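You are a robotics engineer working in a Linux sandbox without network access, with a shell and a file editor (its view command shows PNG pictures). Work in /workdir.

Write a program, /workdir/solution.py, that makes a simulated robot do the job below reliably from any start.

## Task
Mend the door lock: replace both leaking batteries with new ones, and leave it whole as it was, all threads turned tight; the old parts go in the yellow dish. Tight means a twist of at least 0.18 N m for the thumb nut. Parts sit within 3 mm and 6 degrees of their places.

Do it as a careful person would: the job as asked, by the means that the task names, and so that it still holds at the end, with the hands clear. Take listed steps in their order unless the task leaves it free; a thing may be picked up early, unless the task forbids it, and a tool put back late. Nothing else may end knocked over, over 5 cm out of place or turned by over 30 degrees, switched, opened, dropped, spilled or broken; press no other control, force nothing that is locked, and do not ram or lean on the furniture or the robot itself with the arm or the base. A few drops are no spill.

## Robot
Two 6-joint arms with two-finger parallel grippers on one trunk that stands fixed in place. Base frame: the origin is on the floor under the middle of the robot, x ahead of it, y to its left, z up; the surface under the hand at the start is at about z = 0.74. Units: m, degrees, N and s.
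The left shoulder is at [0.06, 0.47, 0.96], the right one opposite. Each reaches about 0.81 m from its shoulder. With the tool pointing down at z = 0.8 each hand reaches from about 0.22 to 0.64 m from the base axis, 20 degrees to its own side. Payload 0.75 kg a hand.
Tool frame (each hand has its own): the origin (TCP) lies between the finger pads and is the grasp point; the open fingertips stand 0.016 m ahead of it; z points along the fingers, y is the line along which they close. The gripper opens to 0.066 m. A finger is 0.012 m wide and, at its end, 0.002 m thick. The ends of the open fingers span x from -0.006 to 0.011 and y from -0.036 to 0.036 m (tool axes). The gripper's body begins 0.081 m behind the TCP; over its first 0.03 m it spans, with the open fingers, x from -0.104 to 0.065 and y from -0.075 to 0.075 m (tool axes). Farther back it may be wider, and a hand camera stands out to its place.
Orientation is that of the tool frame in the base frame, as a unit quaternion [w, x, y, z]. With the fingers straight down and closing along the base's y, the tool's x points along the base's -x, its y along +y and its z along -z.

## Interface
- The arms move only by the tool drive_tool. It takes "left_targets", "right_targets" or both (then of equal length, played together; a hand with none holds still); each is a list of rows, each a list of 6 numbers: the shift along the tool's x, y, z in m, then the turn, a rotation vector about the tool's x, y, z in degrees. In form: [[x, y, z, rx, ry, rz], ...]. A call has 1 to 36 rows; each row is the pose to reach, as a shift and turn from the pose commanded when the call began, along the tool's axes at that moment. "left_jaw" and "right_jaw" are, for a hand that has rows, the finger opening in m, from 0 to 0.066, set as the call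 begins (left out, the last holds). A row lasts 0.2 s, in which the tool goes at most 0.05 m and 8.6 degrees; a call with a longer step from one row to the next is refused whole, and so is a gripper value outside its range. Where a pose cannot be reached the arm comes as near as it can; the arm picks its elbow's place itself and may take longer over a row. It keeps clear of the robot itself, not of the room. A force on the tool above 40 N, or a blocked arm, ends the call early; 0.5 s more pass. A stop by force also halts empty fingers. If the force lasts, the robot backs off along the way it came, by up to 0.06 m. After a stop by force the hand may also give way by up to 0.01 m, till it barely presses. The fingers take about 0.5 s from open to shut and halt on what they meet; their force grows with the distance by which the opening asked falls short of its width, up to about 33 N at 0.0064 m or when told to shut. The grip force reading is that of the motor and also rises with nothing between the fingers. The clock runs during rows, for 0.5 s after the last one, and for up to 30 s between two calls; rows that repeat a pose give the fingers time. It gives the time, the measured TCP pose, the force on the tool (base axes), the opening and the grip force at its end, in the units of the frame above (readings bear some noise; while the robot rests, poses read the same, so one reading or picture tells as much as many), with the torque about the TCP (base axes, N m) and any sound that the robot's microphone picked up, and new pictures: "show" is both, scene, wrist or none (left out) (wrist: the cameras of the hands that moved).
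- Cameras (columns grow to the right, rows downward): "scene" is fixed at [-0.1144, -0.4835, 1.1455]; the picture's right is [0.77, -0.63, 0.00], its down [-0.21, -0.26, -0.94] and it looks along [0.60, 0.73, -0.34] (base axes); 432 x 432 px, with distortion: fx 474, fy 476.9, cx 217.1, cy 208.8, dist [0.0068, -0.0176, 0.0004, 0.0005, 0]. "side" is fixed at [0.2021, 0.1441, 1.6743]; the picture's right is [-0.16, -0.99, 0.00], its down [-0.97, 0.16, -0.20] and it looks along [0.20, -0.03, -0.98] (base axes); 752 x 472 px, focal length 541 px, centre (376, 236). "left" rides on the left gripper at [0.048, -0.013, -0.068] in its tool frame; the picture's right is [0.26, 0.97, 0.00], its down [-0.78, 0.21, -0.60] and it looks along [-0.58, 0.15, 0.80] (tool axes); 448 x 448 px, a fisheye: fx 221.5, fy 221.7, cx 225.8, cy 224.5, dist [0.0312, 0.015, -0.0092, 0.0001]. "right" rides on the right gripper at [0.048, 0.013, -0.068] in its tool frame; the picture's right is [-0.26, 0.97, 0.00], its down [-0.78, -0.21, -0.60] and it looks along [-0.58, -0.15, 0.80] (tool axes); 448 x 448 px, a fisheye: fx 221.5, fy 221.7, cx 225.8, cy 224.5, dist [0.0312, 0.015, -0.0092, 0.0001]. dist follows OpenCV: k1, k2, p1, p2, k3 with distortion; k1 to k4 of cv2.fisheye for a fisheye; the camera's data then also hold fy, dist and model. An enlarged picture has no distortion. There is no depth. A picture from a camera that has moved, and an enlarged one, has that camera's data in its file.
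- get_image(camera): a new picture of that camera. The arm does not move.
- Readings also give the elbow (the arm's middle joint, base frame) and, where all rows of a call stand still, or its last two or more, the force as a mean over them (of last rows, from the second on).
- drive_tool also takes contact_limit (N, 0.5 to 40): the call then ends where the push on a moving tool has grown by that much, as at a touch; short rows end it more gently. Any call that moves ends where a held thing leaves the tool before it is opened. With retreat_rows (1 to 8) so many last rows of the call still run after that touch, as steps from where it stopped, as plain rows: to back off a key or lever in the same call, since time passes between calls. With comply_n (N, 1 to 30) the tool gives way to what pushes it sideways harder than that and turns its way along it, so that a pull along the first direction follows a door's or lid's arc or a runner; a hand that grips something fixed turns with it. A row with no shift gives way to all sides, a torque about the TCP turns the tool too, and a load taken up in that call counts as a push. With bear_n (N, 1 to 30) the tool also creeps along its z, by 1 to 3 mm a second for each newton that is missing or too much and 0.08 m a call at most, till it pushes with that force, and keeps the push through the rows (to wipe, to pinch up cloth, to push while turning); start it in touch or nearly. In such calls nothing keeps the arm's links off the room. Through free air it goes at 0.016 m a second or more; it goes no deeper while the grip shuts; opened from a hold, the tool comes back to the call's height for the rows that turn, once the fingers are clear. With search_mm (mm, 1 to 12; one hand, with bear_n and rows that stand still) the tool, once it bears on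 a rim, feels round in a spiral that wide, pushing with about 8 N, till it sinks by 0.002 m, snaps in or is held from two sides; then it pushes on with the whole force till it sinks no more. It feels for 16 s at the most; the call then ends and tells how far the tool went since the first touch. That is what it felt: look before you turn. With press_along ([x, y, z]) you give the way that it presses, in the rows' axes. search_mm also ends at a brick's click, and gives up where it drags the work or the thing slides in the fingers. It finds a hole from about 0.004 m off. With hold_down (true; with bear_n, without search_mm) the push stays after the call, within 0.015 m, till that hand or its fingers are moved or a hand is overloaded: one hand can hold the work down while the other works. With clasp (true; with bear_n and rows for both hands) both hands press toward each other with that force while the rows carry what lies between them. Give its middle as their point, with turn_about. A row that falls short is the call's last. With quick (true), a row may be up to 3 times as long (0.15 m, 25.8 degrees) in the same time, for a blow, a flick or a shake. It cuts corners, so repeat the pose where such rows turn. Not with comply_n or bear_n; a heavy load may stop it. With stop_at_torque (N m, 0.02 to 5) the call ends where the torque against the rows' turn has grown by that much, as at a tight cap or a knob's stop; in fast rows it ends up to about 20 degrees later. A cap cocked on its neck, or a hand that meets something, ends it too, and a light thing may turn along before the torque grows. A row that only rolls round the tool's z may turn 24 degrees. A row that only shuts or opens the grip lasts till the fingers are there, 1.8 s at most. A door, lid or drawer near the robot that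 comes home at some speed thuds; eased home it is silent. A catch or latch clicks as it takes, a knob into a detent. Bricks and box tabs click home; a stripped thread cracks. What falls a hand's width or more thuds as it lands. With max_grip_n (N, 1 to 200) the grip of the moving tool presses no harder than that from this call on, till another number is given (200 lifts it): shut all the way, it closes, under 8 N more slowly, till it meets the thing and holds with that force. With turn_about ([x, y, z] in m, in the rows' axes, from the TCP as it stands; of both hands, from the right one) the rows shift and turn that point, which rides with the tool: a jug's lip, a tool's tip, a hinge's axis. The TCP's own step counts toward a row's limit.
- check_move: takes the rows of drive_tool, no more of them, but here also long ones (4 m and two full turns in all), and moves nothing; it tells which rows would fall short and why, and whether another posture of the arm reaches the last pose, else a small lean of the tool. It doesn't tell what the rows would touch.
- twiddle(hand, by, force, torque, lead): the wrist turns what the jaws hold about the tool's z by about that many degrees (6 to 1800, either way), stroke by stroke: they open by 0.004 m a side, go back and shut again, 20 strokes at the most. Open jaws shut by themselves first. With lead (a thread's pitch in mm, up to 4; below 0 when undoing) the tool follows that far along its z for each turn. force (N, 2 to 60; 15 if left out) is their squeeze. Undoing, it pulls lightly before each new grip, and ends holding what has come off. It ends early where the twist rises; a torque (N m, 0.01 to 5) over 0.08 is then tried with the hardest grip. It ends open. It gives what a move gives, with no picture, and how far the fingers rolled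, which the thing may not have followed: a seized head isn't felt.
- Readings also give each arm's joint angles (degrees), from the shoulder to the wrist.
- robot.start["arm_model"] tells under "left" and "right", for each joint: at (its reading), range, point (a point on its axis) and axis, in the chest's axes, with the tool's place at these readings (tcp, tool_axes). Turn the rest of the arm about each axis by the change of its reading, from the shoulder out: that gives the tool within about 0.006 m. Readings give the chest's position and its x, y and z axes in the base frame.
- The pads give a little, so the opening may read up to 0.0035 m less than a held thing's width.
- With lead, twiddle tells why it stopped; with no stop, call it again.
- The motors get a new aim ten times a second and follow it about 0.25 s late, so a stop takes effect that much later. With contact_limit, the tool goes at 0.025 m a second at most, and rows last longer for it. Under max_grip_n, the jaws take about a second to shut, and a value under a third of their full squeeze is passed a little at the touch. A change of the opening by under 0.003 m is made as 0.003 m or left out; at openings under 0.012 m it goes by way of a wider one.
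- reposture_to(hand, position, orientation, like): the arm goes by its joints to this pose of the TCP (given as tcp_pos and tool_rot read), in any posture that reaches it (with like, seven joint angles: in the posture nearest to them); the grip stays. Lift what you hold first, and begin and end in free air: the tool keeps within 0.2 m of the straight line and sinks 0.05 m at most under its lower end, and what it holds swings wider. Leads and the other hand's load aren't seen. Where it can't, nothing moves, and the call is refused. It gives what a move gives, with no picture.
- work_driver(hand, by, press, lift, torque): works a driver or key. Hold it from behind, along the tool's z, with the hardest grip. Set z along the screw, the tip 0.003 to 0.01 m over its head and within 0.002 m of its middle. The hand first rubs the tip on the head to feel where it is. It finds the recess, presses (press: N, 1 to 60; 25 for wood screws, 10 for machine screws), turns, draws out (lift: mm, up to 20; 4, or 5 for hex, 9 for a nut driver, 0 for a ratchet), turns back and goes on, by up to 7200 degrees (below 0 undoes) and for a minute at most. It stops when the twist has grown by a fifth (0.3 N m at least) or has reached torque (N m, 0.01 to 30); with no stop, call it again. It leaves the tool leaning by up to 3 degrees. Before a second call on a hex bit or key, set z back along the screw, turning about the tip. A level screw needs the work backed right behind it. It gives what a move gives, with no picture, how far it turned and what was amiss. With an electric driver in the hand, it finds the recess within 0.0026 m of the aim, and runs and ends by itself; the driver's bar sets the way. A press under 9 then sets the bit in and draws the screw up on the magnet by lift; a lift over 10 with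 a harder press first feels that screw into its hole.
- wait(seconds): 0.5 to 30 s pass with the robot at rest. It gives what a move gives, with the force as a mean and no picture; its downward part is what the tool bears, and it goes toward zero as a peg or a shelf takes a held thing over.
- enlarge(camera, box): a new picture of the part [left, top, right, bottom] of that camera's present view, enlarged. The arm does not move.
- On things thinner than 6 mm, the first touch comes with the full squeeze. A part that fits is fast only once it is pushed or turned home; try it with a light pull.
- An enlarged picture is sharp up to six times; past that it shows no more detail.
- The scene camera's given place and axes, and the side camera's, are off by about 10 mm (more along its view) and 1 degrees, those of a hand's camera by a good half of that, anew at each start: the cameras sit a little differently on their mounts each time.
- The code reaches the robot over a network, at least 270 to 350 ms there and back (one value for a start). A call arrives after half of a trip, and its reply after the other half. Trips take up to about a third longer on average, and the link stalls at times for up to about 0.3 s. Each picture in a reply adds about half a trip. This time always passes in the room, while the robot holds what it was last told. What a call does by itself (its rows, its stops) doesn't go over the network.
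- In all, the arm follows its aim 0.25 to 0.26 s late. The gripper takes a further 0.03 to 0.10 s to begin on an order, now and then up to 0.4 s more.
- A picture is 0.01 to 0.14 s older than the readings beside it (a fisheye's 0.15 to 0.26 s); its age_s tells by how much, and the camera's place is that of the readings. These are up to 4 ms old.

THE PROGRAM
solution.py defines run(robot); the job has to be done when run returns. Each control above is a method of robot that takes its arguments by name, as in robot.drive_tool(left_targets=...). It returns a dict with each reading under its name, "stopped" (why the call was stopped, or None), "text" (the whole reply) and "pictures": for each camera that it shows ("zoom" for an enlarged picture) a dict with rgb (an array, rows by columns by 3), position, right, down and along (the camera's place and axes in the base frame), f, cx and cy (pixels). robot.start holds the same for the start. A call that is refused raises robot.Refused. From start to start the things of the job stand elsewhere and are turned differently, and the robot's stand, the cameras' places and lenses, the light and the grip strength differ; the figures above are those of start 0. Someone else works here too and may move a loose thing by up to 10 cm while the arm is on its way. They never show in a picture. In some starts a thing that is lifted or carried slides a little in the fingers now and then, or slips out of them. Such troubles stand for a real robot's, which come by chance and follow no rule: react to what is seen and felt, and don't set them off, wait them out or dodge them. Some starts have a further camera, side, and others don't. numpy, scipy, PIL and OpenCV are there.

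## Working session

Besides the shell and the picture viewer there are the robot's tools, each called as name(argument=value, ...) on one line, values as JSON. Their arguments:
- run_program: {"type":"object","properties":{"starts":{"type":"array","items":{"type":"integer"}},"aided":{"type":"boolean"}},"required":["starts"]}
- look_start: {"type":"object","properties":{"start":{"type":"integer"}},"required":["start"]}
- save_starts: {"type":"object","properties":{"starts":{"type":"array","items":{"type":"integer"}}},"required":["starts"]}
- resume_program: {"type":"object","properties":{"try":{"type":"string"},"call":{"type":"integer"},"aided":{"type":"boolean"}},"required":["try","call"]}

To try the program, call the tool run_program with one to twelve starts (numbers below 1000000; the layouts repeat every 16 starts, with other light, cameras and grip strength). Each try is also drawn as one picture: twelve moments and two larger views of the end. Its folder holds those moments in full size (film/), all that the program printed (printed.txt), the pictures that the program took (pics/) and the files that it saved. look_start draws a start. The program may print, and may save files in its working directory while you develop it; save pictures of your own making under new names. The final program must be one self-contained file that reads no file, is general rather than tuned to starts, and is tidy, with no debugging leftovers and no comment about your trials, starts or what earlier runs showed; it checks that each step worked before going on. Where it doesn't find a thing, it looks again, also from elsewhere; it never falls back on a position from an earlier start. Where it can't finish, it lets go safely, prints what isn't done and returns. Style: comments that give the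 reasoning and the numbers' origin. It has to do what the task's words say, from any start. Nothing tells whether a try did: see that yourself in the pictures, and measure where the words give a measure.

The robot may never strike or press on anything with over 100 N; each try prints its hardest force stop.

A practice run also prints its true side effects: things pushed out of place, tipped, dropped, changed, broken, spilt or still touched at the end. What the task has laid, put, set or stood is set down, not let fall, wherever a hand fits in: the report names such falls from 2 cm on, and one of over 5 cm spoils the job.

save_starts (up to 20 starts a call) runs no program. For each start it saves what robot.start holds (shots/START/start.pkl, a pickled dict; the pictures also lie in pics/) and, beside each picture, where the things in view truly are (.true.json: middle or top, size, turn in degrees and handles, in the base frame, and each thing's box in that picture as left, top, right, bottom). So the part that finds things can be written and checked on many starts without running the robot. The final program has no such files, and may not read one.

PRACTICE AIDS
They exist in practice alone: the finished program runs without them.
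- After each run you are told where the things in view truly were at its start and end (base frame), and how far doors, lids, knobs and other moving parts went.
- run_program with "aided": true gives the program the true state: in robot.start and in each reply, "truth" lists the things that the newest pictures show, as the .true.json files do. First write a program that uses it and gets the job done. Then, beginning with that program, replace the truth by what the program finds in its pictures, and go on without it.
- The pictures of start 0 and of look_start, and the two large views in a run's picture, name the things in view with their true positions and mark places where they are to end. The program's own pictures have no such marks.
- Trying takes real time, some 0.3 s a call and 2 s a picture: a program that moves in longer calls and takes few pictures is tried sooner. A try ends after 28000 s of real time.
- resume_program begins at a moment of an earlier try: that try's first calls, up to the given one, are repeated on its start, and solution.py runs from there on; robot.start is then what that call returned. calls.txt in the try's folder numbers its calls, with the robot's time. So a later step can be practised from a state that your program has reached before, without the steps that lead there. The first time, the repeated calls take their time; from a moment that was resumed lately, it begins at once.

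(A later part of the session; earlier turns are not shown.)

```bash
cd /workdir; sed -n 300,570p fin/f_job.py; cat fin/hooks2.py
```

```text
        if thing.holder is self.lock:
            self.take_off(thing)
        elif not isinstance(thing.holder, Arm):
            grip = self.fetch(thing, detour)
            self.shut_on(thing, grip)
            self.hold(thing, grip)
            if not self.lifts(grip.arm):
                self.lose(thing)
                raise Setback("the %s is caught on something" % thing.kind.name)
            self.go(grip.arm, shift(z=0.012) @ grip.arm.tool)
        self.stow(self.other(thing.holder))
        return self.see_load(thing.holder)

    def park(self, arm, taker):
        """Set the load down on a free spot near by, in the tray if there is room, and within the taker's reach."""
        thing = self.load(arm)
        points = block((0.16, 0.36, 0), (0.39, 0.1, 0), 0.0125)
        points[:, 2] = [self.floor(point) for point in points]
        points = points[points[:, 2] < DISH_Z]
        costs = 10 * norm((points - thing.centre)[:, :2], axis=1) + 3 * (points[:, 2] < TRAY_Z)
        costs += 60 * (taker.distance(points) - 0.55).clip(0)
        for cell in self.new:  # a hand that leans to take a fresh cell needs 15 cm round it
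            if cell.known and cell.holder is None:
                costs += 25 * (0.15 - norm((points - cell.centre)[:, :2], axis=1)).clip(0)
        if thing.kind in CELLS:
            spot = self.choose_spot(arm, points, costs, range(0, 360, 30), (0, 10), 0.012, taker)
        else:
            # Where both arms reach is kept free for passing cells over, and long parts lie square to the tray.
            costs += 15 * (0.72 - self.other(arm).distance(points)).clip(0)
            yaws = list(heading(self.tray.place[:2, 0]) + np.arange(0, 360, 90))
            yaws += [heading(thing.world[:2, 0])] * (thing.kind is NUT)
            spot = self.choose_spot(arm, points, costs, yaws, (0,), 0.012)
        if spot is None:
            raise Trouble("there is no room to put down the " + thing.kind.name)
        self.set_down(arm, spot)

    def lay_aside(self, part):
        if part.holder or self.over_lock(part.centre):
            self.pick(part, self.prefer_worker)
            self.park(part.holder, self.worker)

    def in_dish(self, cell):
        return cell.holder is None and self.dish.covers(cell.centre)

    def throw_out(self, cell):
        """Lay a leaking cell in the dish. An arm that reaches it only at a stretch would drag the dish, so it puts
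        the cell down for the other one; each such round makes it less choosy."""
        for limit in (4, 10, 16, np.inf):
            if self.in_dish(cell):
                break
            self.pick(cell, lambda arm, held: 3 * (arm is not self.nearest_arm(self.dish)))
            arm = cell.holder
            points = apply(self.dish.place, block((0.04, 0.024, 0), (0, 0, -8.5 * MM), 0.008))  # on its floor
            costs = 10 * norm(points - self.dish.centre, axis=1)
            yaws = heading(self.dish.place[:2, 0]) + np.arange(0, 360, 15)
            spot = self.choose_spot(arm, points, costs, yaws, range(0, 26, 5), 0.006, limit=limit)
            if spot:
                self.set_down(arm, spot, self.dish)
            else:
                self.park(arm, self.other(arm))
        if not self.in_dish(cell):
            raise Trouble("the leaking cell cannot be brought into the dish")
        self.put(cell, inv(self.dish.place) @ cell.place, spread(2, 0.5, 1, 5), self.dish)  # it moves with the dish

    # Putting on ------------------------------------------------------------------------------------------------------

    def seat_pose(self, part, height):
        """The tool's pose at which the part in its fingers is this high over its seat."""
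        return self.lock.place @ shift(z=height) @ self.seats[part] @ inv(part.place)

    def sits_well(self, part, arm, held):
        """Whether a part that is held so can be put on. A nut has to be on the tool's axis to be turned. The fingers
        round a cell have to go between the clips, which leave them 4 mm at either side."""
        if arm is not self.worker:
            return False
        if part.kind is NUT:
            return angle(held[:3, 2], -Z) < 4 and abs(held[0, 3]) < 2 * MM
        held = level(held, -Z)
        pad = apply(inv(held), [PAD, 0, TIP - part.kind.bite])
        central = part.kind is not FRESH or abs(pad[0]) < 2 * MM and abs(held[1, 0]) < 0.3
        return central and angle(held[:3, 2], -Z) < 11 and arm.reaches(self.lock.place @ self.seats[part] @ inv(held))

    def check_seat_in_hand(self, part):
        if not (self.see_load(part.holder) and self.sits_well(part, part.holder, part.place)):
            raise Setback("the %s has slid in the fingers" % part.kind.name)

    def line_up(self, part):
        """Bring the part to 4 mm over its entry. Part and lock are measured by the same camera from nearly the same
        posture, so that the arm's errors cancel."""
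        arm, way = part.holder, WAYS[part.kind.name]
        if part.kind is NUT:
            # A nut may go on at any angle: with the wrist at 60 degrees, 220 are left to start the thread.
            upright = arm.joints_for(shift(*(self.lock.place @ self.seats[part])[:3, 3]) @ DOWN)
            if upright is None:
                raise Trouble("the stud is out of reach")
            turn = inv(arm.tool_at(np.r_[upright[:5], 60])) @ self.seat_pose(part, 0)
            part.place = part.place @ spin(-heading(turn[:2, 0]))
        aside = shift(*way.aside * np.sign(arm.mount[:2, 3])) if way.aside else np.eye(4)
        self.travel(arm, self.seat_pose(part, way.clear + 0.013) @ aside)
        self.check_seat_in_hand(part)
        self.look_at_lock(arm)
        arm.settle(self.seat_pose(part, way.clear + 0.012), 1.5 * MM)
        arm.settle(self.seat_pose(part, way.entry + 4 * MM), 0.8 * MM)
        self.check_seat_in_hand(part)
        if not way.aside:
            self.look_at_lock(arm)
        arm.settle(self.seat_pose(part, way.entry + 4 * MM), 0.5 * MM)

    def push_home(self, part):
        """Go down by 8 mm at a time, which is 20 N if the part is stuck. Where it stalls, the push grows and a part
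        that goes over the studs is wiggled. A cell is home when its clips snap or it is down to its seat."""
        arm, way = part.holder, WAYS[part.kind.name]
        stalls, snapped = 0, False
        while stalls < 3:
            before = self.height(part)
            depth = max(before - 8 * MM, way.rest - way.press) - stalls * 2 * MM
            arm.move(self.seat_pose(part, depth), 0.002, free=False)
            stalled = before - self.height(part) < 2 * MM
            if stalled and part.kind is not FRESH and self.height(part) > way.rest + way.slack:
                arm.wiggle((3 + stalls) * MM)
            self.check(arm)
            sideways, height = self.off_seat(part, part.world)
            astray = sideways > 3.5 * MM  # more than a hole's radius: it has slid down beside the stud
            home = height < way.rest + way.slack and not astray
            snapped = snapped or part.kind is FRESH and "snap" in arm.reply["text"]
            if astray or home and (snapped or part.kind is not FRESH):
                break
            stalls += stalled
        if not (home or snapped):
            raise Setback("the %s did not go in" % part.kind.name)
        self.seat(part, way.rest)
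        if part.kind is NUT:
            self.started = part
            self.turn(arm, -STROKE, rate=12)  # with the push still on, so that the thread catches
        arm.follow([arm.q])  # takes the push off

    def put_on(self, part):
        """A part that the other arm has fetched, or that sits badly in the fingers, is put down and taken anew."""
        def detour(arm, held):
            return 2.5 * (not self.sits_well(part, arm, held)) + (arm is not self.worker)

        for _ in range(4):
            if self.pick(part, detour) and self.sits_well(part, part.holder, part.place):
                self.line_up(part)
                self.push_home(part)
                return
            self.park(part.holder, self.worker)
        raise Trouble("the %s cannot be taken square" % part.kind.name)

    def tighten(self, nut):
        """Run the nut down: six strokes do it, and twice as many are allowed. While it is still high it is pressed on
        its thread, and for the last two strokes the wrist slows, as a stop takes effect 0.25 s late."""
        arm = self.worker
        for _ in range(12):
            self.regrip(nut, Grip(arm), STROKE)
            height = self.height(nut)
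            if height > THREAD - 1.5 * MM:
                arm.move(shift(z=-3 * MM) @ arm.tool, free=False)
            free = self.turn(arm, -STROKE, rate=22 if height > 2 * RISE else 6, stop_at_torque=SNUG)
            arm.follow([arm.q])
            if free:
                nut.place = shift(z=-np.clip(height, 0, RISE)) @ nut.place
            elif self.comes_tight(nut):
                return
        self.started = None
        raise Setback("the thumb nut does not come tight")

    def comes_tight(self, nut):
        """Turn a snug nut tight and measure the twist at rest. On the tool's axis the nut is near the pads' edge and
        would roll off it, so it is taken 2.5 mm nearer their middle. The twist rises by 0.011 N m a degree: slow rows
        keep the overshoot small, and each further step adds 0.03 N m."""
        arm, twists = self.worker, []
        self.regrip(nut, Grip(arm), STROKE, 2.5 * MM)
        stopped = not self.turn(arm, STROKE - 60, rate=3, stop_at_torque=TIGHT)
        for _ in range(6):
            self.turn(arm, arm.aim[5] - 2.5, rate=1)
            twists.append(-arm.settled_twist())
            if stopped and twists[-1] > TIGHT:
                return True
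        return np.mean(twists[2:]) > STEADY

    def install(self, part):
        """Put a part on, let go, and check in a picture that it sits within the task's 3 mm and 6 degrees."""
        arm = self.worker
        if part is self.started and part.holder is self.lock:
            self.fetch(part, lambda other, held: 0 if other is arm else np.inf)
        else:
            self.put_on(part)
        if part.kind is NUT:
            self.tighten(part)
        self.withdraw(arm)
        self.seat(part)
        arm.jaws(OPEN)
        found, off = self.probe(self.look_at_lock(arm), part, spread(0.5, 2, 2, 1))
        if found.share < 0.55 or off[2] > 2.5 * MM or norm(off[3:5]) > 5:
            self.started = None
            self.missing.append(part)
            raise Setback("the %s does not sit in its place" % part.kind.name)

    # The whole -------------------------------------------------------------------------------------------------------

    def steps(self):
        """The job in its order, each step with the words for it."""
        stages = [("take off a", self.lay_aside, self.nuts),
                  ("take off the", self.lay_aside, (self.cover, self.strap)),
                  ("put in the dish a", self.throw_out, self.old),
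                  ("put in a", self.install, self.new),
                  ("put on the", self.install, (self.strap, self.cover)),
                  ("put on and tighten a", self.install, self.nuts)]
        return [("find the things on the bench", self.survey)] + [
            (words + " " + part.kind.name, partial(step, part)) for words, step, parts in stages for part in parts]

    def recover(self):
        """Get the hands up from among the things, the tallest of which ends at z = 0.81, and find what is missing."""
        for arm in self.arms:
            if arm.tool[2, 3] < 0.85:
                if self.load(arm):
                    self.go(arm, shift(z=0.03) @ arm.tool)
                else:
                    self.withdraw(arm)
        while self.missing:
            self.find(self.missing[0])
            self.missing.pop(0)

    def persist(self, step):
        for attempt in range(8):
            try:
                if attempt or self.missing:
                    self.recover()
                return step()
            except Setback as setback:
                print("Trying again, as %s." % setback)
        raise Trouble("one step has failed eight times")

    def leave(self, arm):
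        """Free the hand and stow it. A load is parked or, failing that, lowered until it touches, and let go there."""
        faults = Trouble, self.robot.Refused
        with suppress(*faults):
            if self.load(arm):
                self.go(arm, shift(z=0.03) @ arm.tool)
                self.park(arm, arm)
        with suppress(*faults):
            if self.load(arm):
                arm.move(shift(z=TRAY_Z + TIP - arm.tool[2, 3]) @ arm.tool, 0.005, contact_limit=12)
                self.load(arm).place = None
            if arm.tool[2, 3] < 0.85:
                self.withdraw(arm)
        with suppress(*faults):
            self.stow(arm)


def run(robot):
    job = Job(robot)
    steps = job.steps()
    try:
        while steps:
            job.persist(steps[0][1])
            steps.pop(0)
        print("Both cells are changed, the old ones lie in the dish, and the lock is closed with its nuts tight.")
    except (Trouble, robot.Refused, np.linalg.LinAlgError) as reason:
        print("Stopped, as %s. Not done: %s." % (reason, "; ".join(words for words, _ in steps)))
    finally:
        for arm in job.arms:
            job.leave(arm)


# ---- development hooks ----
import pickle, os, sys, time, copyreg
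np.set_printoptions(precision=2, suppress=True, linewidth=200)
OUT = open('log.txt', 'w'); FITS=open('fits.pkl','wb')
def log(*a): print(*a, file=OUT, flush=True)
_print=print
def print(*a, **k):
    _print(*a, **k)
    if not k: _print('PRINT', *a, file=OUT, flush=True)
class Spy:
    def __init__(s, robot, n=0):
        s.robot = robot; s.start = robot.start; s.Refused = robot.Refused; s.n = n; s.truth = robot.start.get('truth')
    def __getattr__(s, name):
        def call(**kw):
            s.n += 1
            r = getattr(s.robot, name)(**kw)
            if r.get('truth'): s.truth = r['truth']
            extra = [l for l in r['text'].split('\n') if l and not l.startswith(('left', 'right', 'chest', 'time_s','stops so far','stopped in')) and name != 'enlarge']
            if name in('enlarge','get_image'): extra=[l for l in r['text'].split('\n') if 'heard' in l]; pickle.dump(list(r['pictures'].values())[0],open('raw_%04d.pkl'%s.n,'wb'))
            if extra or r.get('stopped'): log('   #%d %s:' % (s.n, name), r.get('stopped'), extra)
            return r
        return call
class _P(pickle.Pickler):
    def persistent_id(s,o):
        if isinstance(o,Spy): return ('spy',)
        if isinstance(o,type) and globals().get(o.__name__) is o and o.__module__==__name__: return ('name',o.__name__)
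        if type(o).__name__=='Kind':
            if o.name=='fingers': return ('name','NUT')
            for k in ('LOCK','NUT','COVER','STRAP','FRESH','LEAKING','DISH','TRAY','REST','TUB','LEAFLET'):
                if globals()[k] is o: return ('name',k)
    def reducer_override(s,o):
        if type(o).__module__==__name__ and hasattr(o,'__dict__') and not isinstance(o,type): return (copyreg._reconstructor,(type(o),object,None),o.__dict__)
        return NotImplemented
def checkpoint(name, spy, obj):
    with open('ck_%s.pkl' % name, 'wb') as f: _P(f).dump((spy.n, spy.start, obj))
    log('CHECKPOINT', name, 'call', spy.n)
def restore(path, spy):
    class U(pickle.Unpickler):
        def persistent_load(s,p): return spy if p[0]=='spy' else globals()[p[1]]
    spy.n, spy.start, obj = U(open(path,'rb')).load()
    return obj
def report(scene, arm, view, thing, guess, found, S):
    n=scene.robot.n; g=gap(guess,found.place)
    if not found.count: return
    log('   see #%d %s %-10s share %.2f n %d chi %.0f moved %s %s' % (n, arm.side[0], thing.kind.name, found.share, found.count, g@np.linalg.solve(S,g), np.round(g[:3]*1000,1), np.round(g[3:],1)))
    pickle.dump(dict(n=n,kind=thing.kind.name,held=thing.holder is arm,guess=guess,found=found.place,share=found.share,S=S,width=arm.width,mount=arm.mount,camera=arm.camera,
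        parts=[(o.kind.name,o.place) for o in scene.things if o.holder is thing],others=[(o.kind.name,o.world) for o in scene.things if o.holder is not thing and o is not thing]),FITS); FITS.flush()
    im=np.clip((view.image/255.)**.75*255,0,255).astype('u1'); shape,b=scene.shapes(arm,thing)
    for u in Sketch(view,shape,found.place,b).pixels: cv2.circle(im,tuple(np.round(u).astype(int)),0,(0,255,0),-1)
    cv2.putText(im,'%.2f'%found.share,(4,30),0,.5,(255,255,255),1)
    cv2.imwrite('see_%04d_%s.jpg'%(n,thing.kind.name.replace(' ','_')),im[...,::-1],[1,92])
def state(arm, tag, T=None):
    log('%10s' % tag, arm.side[0], '#%d t %.0f' % (arm.robot.n, arm.reply['time_s']), 'p', (arm.tool[:3, 3] * 1000).round(1), '' if T is None else 'err %s rot %s' % (((arm.tool[:3, 3] - T[:3, 3]) * 1000).round(1), rotvec(arm.tool @ inv(T)).round(1)), 'w %.1f' % (arm.width * 1000), 'F', arm.reply[arm.side+'_contact_force'], 'q6 %.0f' % arm.q[5])
def listing(job):
    for t in job.things: log('   thing', t.kind.name, t.centre * 1000, '%.0f' % heading(t.world[:2, 0]), 'tilt %.1f' % angle(t.world[:3, 2], Z))
    for a in job.arms: log('   offsets', a.offsets, 'mount', a.mount[:3,3]*1000)
def after(cls, name):
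    def deco(f):
        old=getattr(cls,name)
        def new(*a,**k):
            r=old(*a,**k); f(r,*a,**k); return r
        new.__name__=name
        setattr(cls,name,new)
    return deco
@after(Scene,'match')
def _(r,s,shot,thing): report(s,shot.arm,shot.view,thing,r[0].place@inv(nudge(np.eye(4),r[1])),r[0],r[2])
@after(Scene,'probe')
def _(r,s,shot,thing,doubt): log('      probe',thing.kind.name,'seated' if thing.holder is s.lock else '','%.2f'%r[0].share,(r[1][:3]*1000).round(1),r[1][3:].round(1),'obj %.0f'%(r[1]@r[0].information@r[1]))
@after(Arm,'settle')
def _(r,a,T,w): state(a,'settle',T)
@after(Arm,'lower')
def _(r,a,T): state(a,'lower %s'%r,T)
@after(Arm,'move')
def _(r,a,T,step=0,**k):
    if k.get('free') is False: state(a,'push',T)
@after(Arm,'wiggle')
def _(r,a,w): state(a,'WIGGLE')
@after(Arm,'roll')
def _(r,a,to,**k):
    if a.width<0.03: state(a,'turn %s'%r)
@after(Arm,'settled_twist')
def _(r,a): log('      settled twist %.2f'%-r)
@after(Hands,'shut_on')
def _(r,s,t,g): state(g.arm,'shut h%.1f'%(1000*s.height(t)) if t.holder is s.lock else 'shut')
@after(Hands,'lifts')
def _(r,s,a): state(a,'lifts %s'%r)
@after(Job,'find')
def _(r,s,t): log('   FOUND',t.kind.name,t.centre*1000,t.holder and t.holder.kind.name)
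_cheapest=cheapest
def cheapest(options,surcharge,limit=np.inf):
    r=_cheapest(options,surcharge,limit)
    log('   cheapest', None if r is None else '%.2f'%(next(c for c,o in options if o is r)+surcharge(r)), [o.side if isinstance(o, Arm) else np.round(o,3).tolist() for o in r or ()])
    return r
_colour_search=colour_search
def colour_search(shots,kind,floor,least):
    r=_colour_search(shots,kind,floor,least)
    if r: log('   spots',kind.name,[(p[:3,3]*1000).round().tolist()+[round(heading(p[:2,0]))] for p in r[:4]])
    return r
_persist=Job.persist
def persist(job,step):
    k=job.k=getattr(job,'k',-2)+1
    if k>=0: checkpoint(k,job.robot,job)
    if k==0: listing(job)
    log('STEP',k,job.steps()[k+1][0])
    _persist(job,step)
    if k==11: listing(job); log('DONE')
Job.persist=persist
_run=run
def run(robot):
    spy=Spy(robot)
    if FROM:
        job=restore('/workdir/runs/%s/ck_%d.pkl'%FROM,spy); job.k=FROM[1]-1; job.started=getattr(job,'started',None)
        for words,step in job.steps()[FROM[1]+1:TO+2]: job.persist(step)
        for arm in job.arms: job.leave(arm)
    else: _run(spy)
FROM=None; TO=11
```

```bash
cd /workdir; ls runs | tail -14; for r in $(ls runs | grep '^029'); do echo == $r; awk '/STEP 4/,/STEP 6/' runs/$r/log.txt | grep -v '^   see' | cut -c1-190; done
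```

```text
027_start15
027_start20
027_start24
027_start9
028_start10
028_start13
028_start14
028_start16
028_start18
028_start19
028_start23
028_start9
029_start30
029_start50
== 029_start30
STEP 4 put in the dish a leaking cell
   cheapest 1.62 ['left', 0, 0, 0]
    settle l #189 t 429 p [340.4 121.5 803.4] err [-0.5 -0.1 -1.1] rot [ 0.2  0.1 -0. ] w 27.8 F [-1.0, 3.0, -0.5] q6 43
lower True l #190 t 431 p [339.4 120.6 784.6] err [-1.5 -1.   0.1] rot [0.1 0.1 0.1] w 27.8 F [-0.4, 1.2, -0.9] q6 43
    settle l #195 t 439 p [341.3 121.5 784.8] err [ 0.4 -0.1  0.2] rot [ 0.5 -0.5 -0.7] w 27.8 F [-2.1, 5.1, -1.4] q6 43
 shut h0.1 l #196 t 441 p [340.9 121.3 785.1]  w 15.5 F [3.4, -4.3, 0.0] q6 43
      push l #197 t 443 p [339.3 121.6 786.3] err [ 0.1  0.  -4.2] rot [0.2 0.2 0.3] w 15.5 F [12.9, -16.4, -10.0] q6 52
      push l #198 t 446 p [335.2 122.7 789.3] err [-1.   0.8 -5.4] rot [0.4 0.3 0.2] w 15.5 F [11.5, -18.3, -15.1] q6 73
      push l #199 t 448 p [332.9 123.4 789.3] err [-3.3  1.5 -9.4] rot [ 1.   0.7 -0.3] w 15.5 F [2.5, -6.7, -17.8] q6 72
   #200 drive_tool: None ['heard: pop']
lifts True l #200 t 450 p [332.7 124.1 801.8]  w 15.5 F [-0.1, -2.2, -1.8] q6 71
      probe lock  0.88 [-1.4 -6.8 -0.4] [-0.2  0.1 -2.2] obj 11722
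      probe leaking cell  0.73 [-0.5 -0.1  1.7] [0.  8.6 0.5] obj 201
   cheapest 1.51 [[0.309, -0.126, 0.75], 310.372, 10]
      probe leaking cell  0.73 [-0.2 -0.2  0.3] [0.  1.8 0.2] obj 13
lower True l #211 t 500 p [ 312.6 -129.5  773.1] err [ 1.6 -1.7  3.4] rot [-0.1 -0.1  0.1] w 15.5 F [-9.8, 24.8, 1.9] q6 19
CHECKPOINT 5 call 214
STEP 5 put in the dish a leaking cell
   cheapest 1.67 ['left', 0, 0, 0]
    settle l #217 t 514 p [325.6  86.8 804.2] err [-0.6 -0.2 -0.1] rot [0.1 0.1 0.5] w 27.5 F [-0.9, 2.8, -4.1] q6 45
lower True l #218 t 516 p [325.4  89.  782.3] err [-0.8  2.  -2. ] rot [ 0.3  0.2 -0.1] w 27.5 F [1.9, -2.4, -5.4] q6 44
    settle l #224 t 526 p [326.4  86.9 786.8] err [ 0.2 -0.2  2.5] rot [ 0.1 -0.1  0.1] w 27.5 F [-1.7, 2.8, -0.9] q6 45
 shut h0.0 l #225 t 527 p [326.2  87.  786.9]  w 15.5 F [-2.3, 1.7, 0.0] q6 45
      push l #226 t 529 p [324.5  87.6 788.7] err [ 0.2  0.4 -3.6] rot [0.1 0.2 0.5] w 15.5 F [11.5, -16.7, -8.2] q6 53
   #227 drive_tool: None ['heard: pop']
      push l #227 t 532 p [321.   89.  794.7] err [ 0.1  1.2 -1.6] rot [0.4 0.2 0.2] w 15.5 F [7.8, -13.2, -7.3] q6 72
      push l #228 t 534 p [319.6  90.9 797.9] err [-1.2  3.1 -2.5] rot [0.8 0.3 0.2] w 15.5 F [6.1, -11.5, -6.6] q6 71
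lifts True l #229 t 536 p [319.5  90.5 811.3]  w 15.5 F [4.1, -8.3, -0.7] q6 71
      probe lock  0.88 [-0.7  0.9 -0.3] [-0.2  0.3  0.2] obj 195
      probe leaking cell  0.83 [ 0.2 -0.   2.2] [0.  2.1 0.4] obj 1571
   cheapest 3.04 [[0.294, -0.156, 0.749], 355.781, 25]
      probe leaking cell  0.67 [ 0. -0. -0.] [0.  0.8 0.1] obj 2
lower True l #240 t 586 p [ 295.3 -151.8  772.7] err [-0.1  0.5  2.3] rot [-0.1  0.1  0.5] w 15.5 F [-6.8, 17.9, 0.2] q6 67
CHECKPOINT 6 call 243
STEP 6 put in a fresh cell
== 029_start50
STEP 4 put in the dish a leaking cell
   cheapest 1.59 ['left', 0, 0, 0]
    settle l #191 t 430 p [376.2 101.7 801.8] err [-0.5 -0.  -1.1] rot [ 0.3  0.2 -0.1] w 27.8 F [-1.7, 2.9, -0.9] q6 47
lower True l #192 t 432 p [376.6 101.  782.1] err [-0.1 -0.7 -0.9] rot [ 0.2  0.2 -0.3] w 27.8 F [-2.6, 3.2, -2.6] q6 47
    settle l #193 t 434 p [376.4 101.3 782. ] err [-0.3 -0.4 -1. ] rot [ 0.3  0.3 -0.3] w 27.8 F [-2.7, 2.9, -2.1] q6 47
 shut h0.1 l #194 t 436 p [376.2 101.1 782.2]  w 15.4 F [-2.2, 4.3, -0.9] q6 47
      push l #195 t 438 p [374.9 101.1 784.3] err [ 0.2 -0.  -3.3] rot [-0.2 -0.1  0.2] w 15.4 F [13.5, -17.5, -7.8] q6 55
      push l #196 t 441 p [371.  101.7 787.1] err [-0.9  0.4 -4.6] rot [-0.   0.1 -0.1] w 15.4 F [13.0, -17.1, -13.1] q6 73
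   #197 drive_tool: None ['heard: pop']
      push l #197 t 443 p [371.3 100.7 796.4] err [-0.6 -0.6  0.7] rot [ 0.   0.  -0.3] w 15.4 F [-1.7, 1.3, -8.7] q6 72
lifts True l #198 t 446 p [371.2 100.7 809.1]  w 15.4 F [5.9, -5.8, -3.2] q6 71
      probe lock  0.81 [ 0.2 -3.   0.3] [-0.2  0.3 -0.8] obj 1141
      probe leaking cell  0.62 [-0.8 -0.   2.2] [0.  6.7 0.6] obj 421
   cheapest None []
   cheapest 1.89 [[0.304, 0.013, 0.746], 270, 0]
      probe leaking cell  0.74 [-0.4 -0.2  0.7] [0.  2.9 0.5] obj 17
lower True l #208 t 481 p [304.7  10.  764.6] err [ 0.8 -0.4  2. ] rot [-0.2 -0.2  0.2] w 15.4 F [-1.2, 3.1, -1.1] q6 -34
   cheapest 0.07 ['right', 180, 0, 0]
   cheapest 0.07 ['right', 180, 0, 0]
    settle r #217 t 504 p [305.5  15.8 788.1] err [ 0.4 -0.2  1.3] rot [ 0.1 -0.1 -0. ] w 27.5 F [3.2, 6.9, 1.2] q6 -27
lower True r #218 t 507 p [305.5  15.3 766.9] err [ 0.4 -0.7  0.1] rot [-0.1 -0.3 -0. ] w 27.5 F [0.8, 0.5, 2.1] q6 -26
      shut r #219 t 508 p [305.2  15.4 766.8]  w 15.4 F [0.3, 0.3, 0.6] q6 -26
lifts True r #221 t 513 p [305.2  14.4 777.9]  w 15.4 F [2.9, 8.4, -2.6] q6 -26
      probe leaking cell  0.66 [-0.2  0.1 -0.3] [ 0.  -0.4 -0.2] obj 22
   cheapest 0.11 [[0.364, -0.195, 0.75], 271.426, 0]
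      probe leaking cell  0.86 [-0. -0.  0.] [-0.  -0.3  0.1] obj 3
lower True r #230 t 529 p [ 362.9 -191.3  770. ] err [-0.6  0.5  2.1] rot [-0.1  0.   0.2] w 15.4 F [-2.6, -1.8, 6.1] q6 -50
CHECKPOINT 5 call 233
STEP 5 put in the dish a leaking cell
   cheapest 1.71 ['left', 0, 0, 0]
    settle l #240 t 554 p [372.5  64.5 801.8] err [-0.1  0.4 -1. ] rot [-0.   0.   0.1] w 27.5 F [-6.1, 8.0, -2.1] q6 50
lower True l #241 t 556 p [372.8  63.1 783.3] err [ 0.2 -1.   0.6] rot [-0.3  0.  -0. ] w 27.3 F [-8.1, 10.5, -0.3] q6 49
    settle l #247 t 566 p [373.3  63.2 789.8] err [ 0.8 -0.9  7. ] rot [ 0.7  0.4 -0.6] w 27.5 F [-7.7, 9.7, -0.9] q6 49
 shut h0.0 l #248 t 568 p [373.7  63.2 789.9]  w 15.4 F [-5.5, 7.1, 0.6] q6 49
      push l #249 t 570 p [371.2  62.7 791.2] err [ 0.1 -0.7 -4.2] rot [0.  0.2 0.1] w 15.1 F [12.6, -16.6, -7.6] q6 56
      push l #250 t 572 p [366.7  62.6 793.3] err [ 0.1 -1.1 -6.2] rot [0.2 0.3 0.3] w 14.8 F [11.0, -17.3, -11.0] q6 72
      push l #251 t 575 p [364.4  63.3 795.8] err [-2.2 -0.4 -7.7] rot [ 0.3  0.3 -0.2] w 14.8 F [8.1, -18.0, -11.6] q6 71
   #252 drive_tool: None ['heard: pop']
lifts True l #252 t 577 p [366.   60.9 808.7]  w 14.8 F [2.6, -8.3, -1.4] q6 70
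      probe lock  0.78 [ 1.4 -2.5  1.2] [ 0.1  0.  -0.9] obj 625
      probe leaking cell  0.57 [-0.7  0.2 -2.7] [ 0.1 23.8  0.4] obj 9384
   cheapest 3.92 [[0.343, -0.159, 0.749], 301.443, 10]
   #257 drive_tool: stopped in row 10 (left hand): the held thing left the tool; the commanded pose is now the measured one []
PRINT Trying again, as the leaking cell slipped out of the fingers.
   spots leaking cell [[343.0, -64.0, 804.0, -36], [343.0, -182.0, 804.0, -104]]
   spots leaking cell [[357.0, -56.0, 770.0, -36], [357.0, -192.0, 770.0, -104]]
   spots leaking cell [[363.0, -52.0, 754.0, -36], [365.0, -194.0, 754.0, -104]]
   FOUND leaking cell [361.13 -52.33 759.11] None
   cheapest 0.21 ['right', 0, 0, 0]
   cheapest 0.21 ['right', 0, 0, 0]
    settle r #271 t 628 p [362.5 -51.7 787. ] err [-0.4 -0.1 -0.2] rot [-0.3  0.1  0.1] w 27.0 F [-4.8, -8.1, -2.4] q6 84
lower True r #272 t 630 p [362.4 -51.  766.7] err [-0.6  0.6 -0.5] rot [ 0.  -0.  -0.1] w 27.0 F [1.7, 1.2, -1.2] q6 84
      shut r #273 t 632 p [362.4 -50.9 766.8]  w 15.4 F [1.5, 2.1, 0.2] q6 84
lifts True r #274 t 634 p [362.7 -50.4 781.6]  w 15.4 F [7.4, 9.4, -1.8] q6 84
      probe leaking cell  0.77 [ 0.1  0.  -0.6] [-0.   0.2 -0.3] obj 92
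   cheapest 1.33 [[0.377, -0.158, 0.749], 301.37, 0]
      probe leaking cell  0.82 [ 0.1  0.1 -0.9] [-0.   1.2 -0.1] obj 338
lower True r #283 t 654 p [ 378.5 -158.3  771.1] err [1.  0.8 2.2] rot [ 0.3 -0.3 -0.2] w 15.4 F [1.3, 1.4, 3.2] q6 107
CHECKPOINT 6 call 286
STEP 6 put in a fresh cell
```

```bash
cd /workdir; for r in $(ls runs | grep '^02[89]'); do echo == $r; grep -E 'settled twist|STEP 1[01]|turn False' runs/$r/log.txt | cut -c1-150 | awk '{ if ($1=="settled") printf "%s ", $3; else if ($1=="turn") printf "[stop q6 %s] ", $NF; else printf "\n%s: ", $2 } END {print ""}'; done
```

```text
== 028_start10

10: 0.26 0.29 
11: 0.22 0.42 
== 028_start13

10: 0.19 0.34 
11: 0.26 0.33 
== 028_start14

10: 0.25 0.30 
11: 0.26 0.33 
== 028_start16

10: 0.29 
11: 0.22 0.41 
== 028_start18

10: 0.27 0.39 
11: 0.28 
== 028_start19

10: 0.28 
11: 0.30 
== 028_start23

10: 0.25 0.35 
11: 0.28 
== 028_start9

10: 0.20 0.38 
11: 0.29 
== 029_start30

10: [stop q6 104] [stop q6 153] 0.06 0.05 0.07 0.17 0.07 0.16 [stop q6 159] [stop q6 140] 0.29 
11: [stop q6 125] [stop q6 159] 0.25 0.33 
== 029_start50

10: [stop q6 122] [stop q6 156] 0.37 
11: [stop q6 122] [stop q6 152] 0.29 
```

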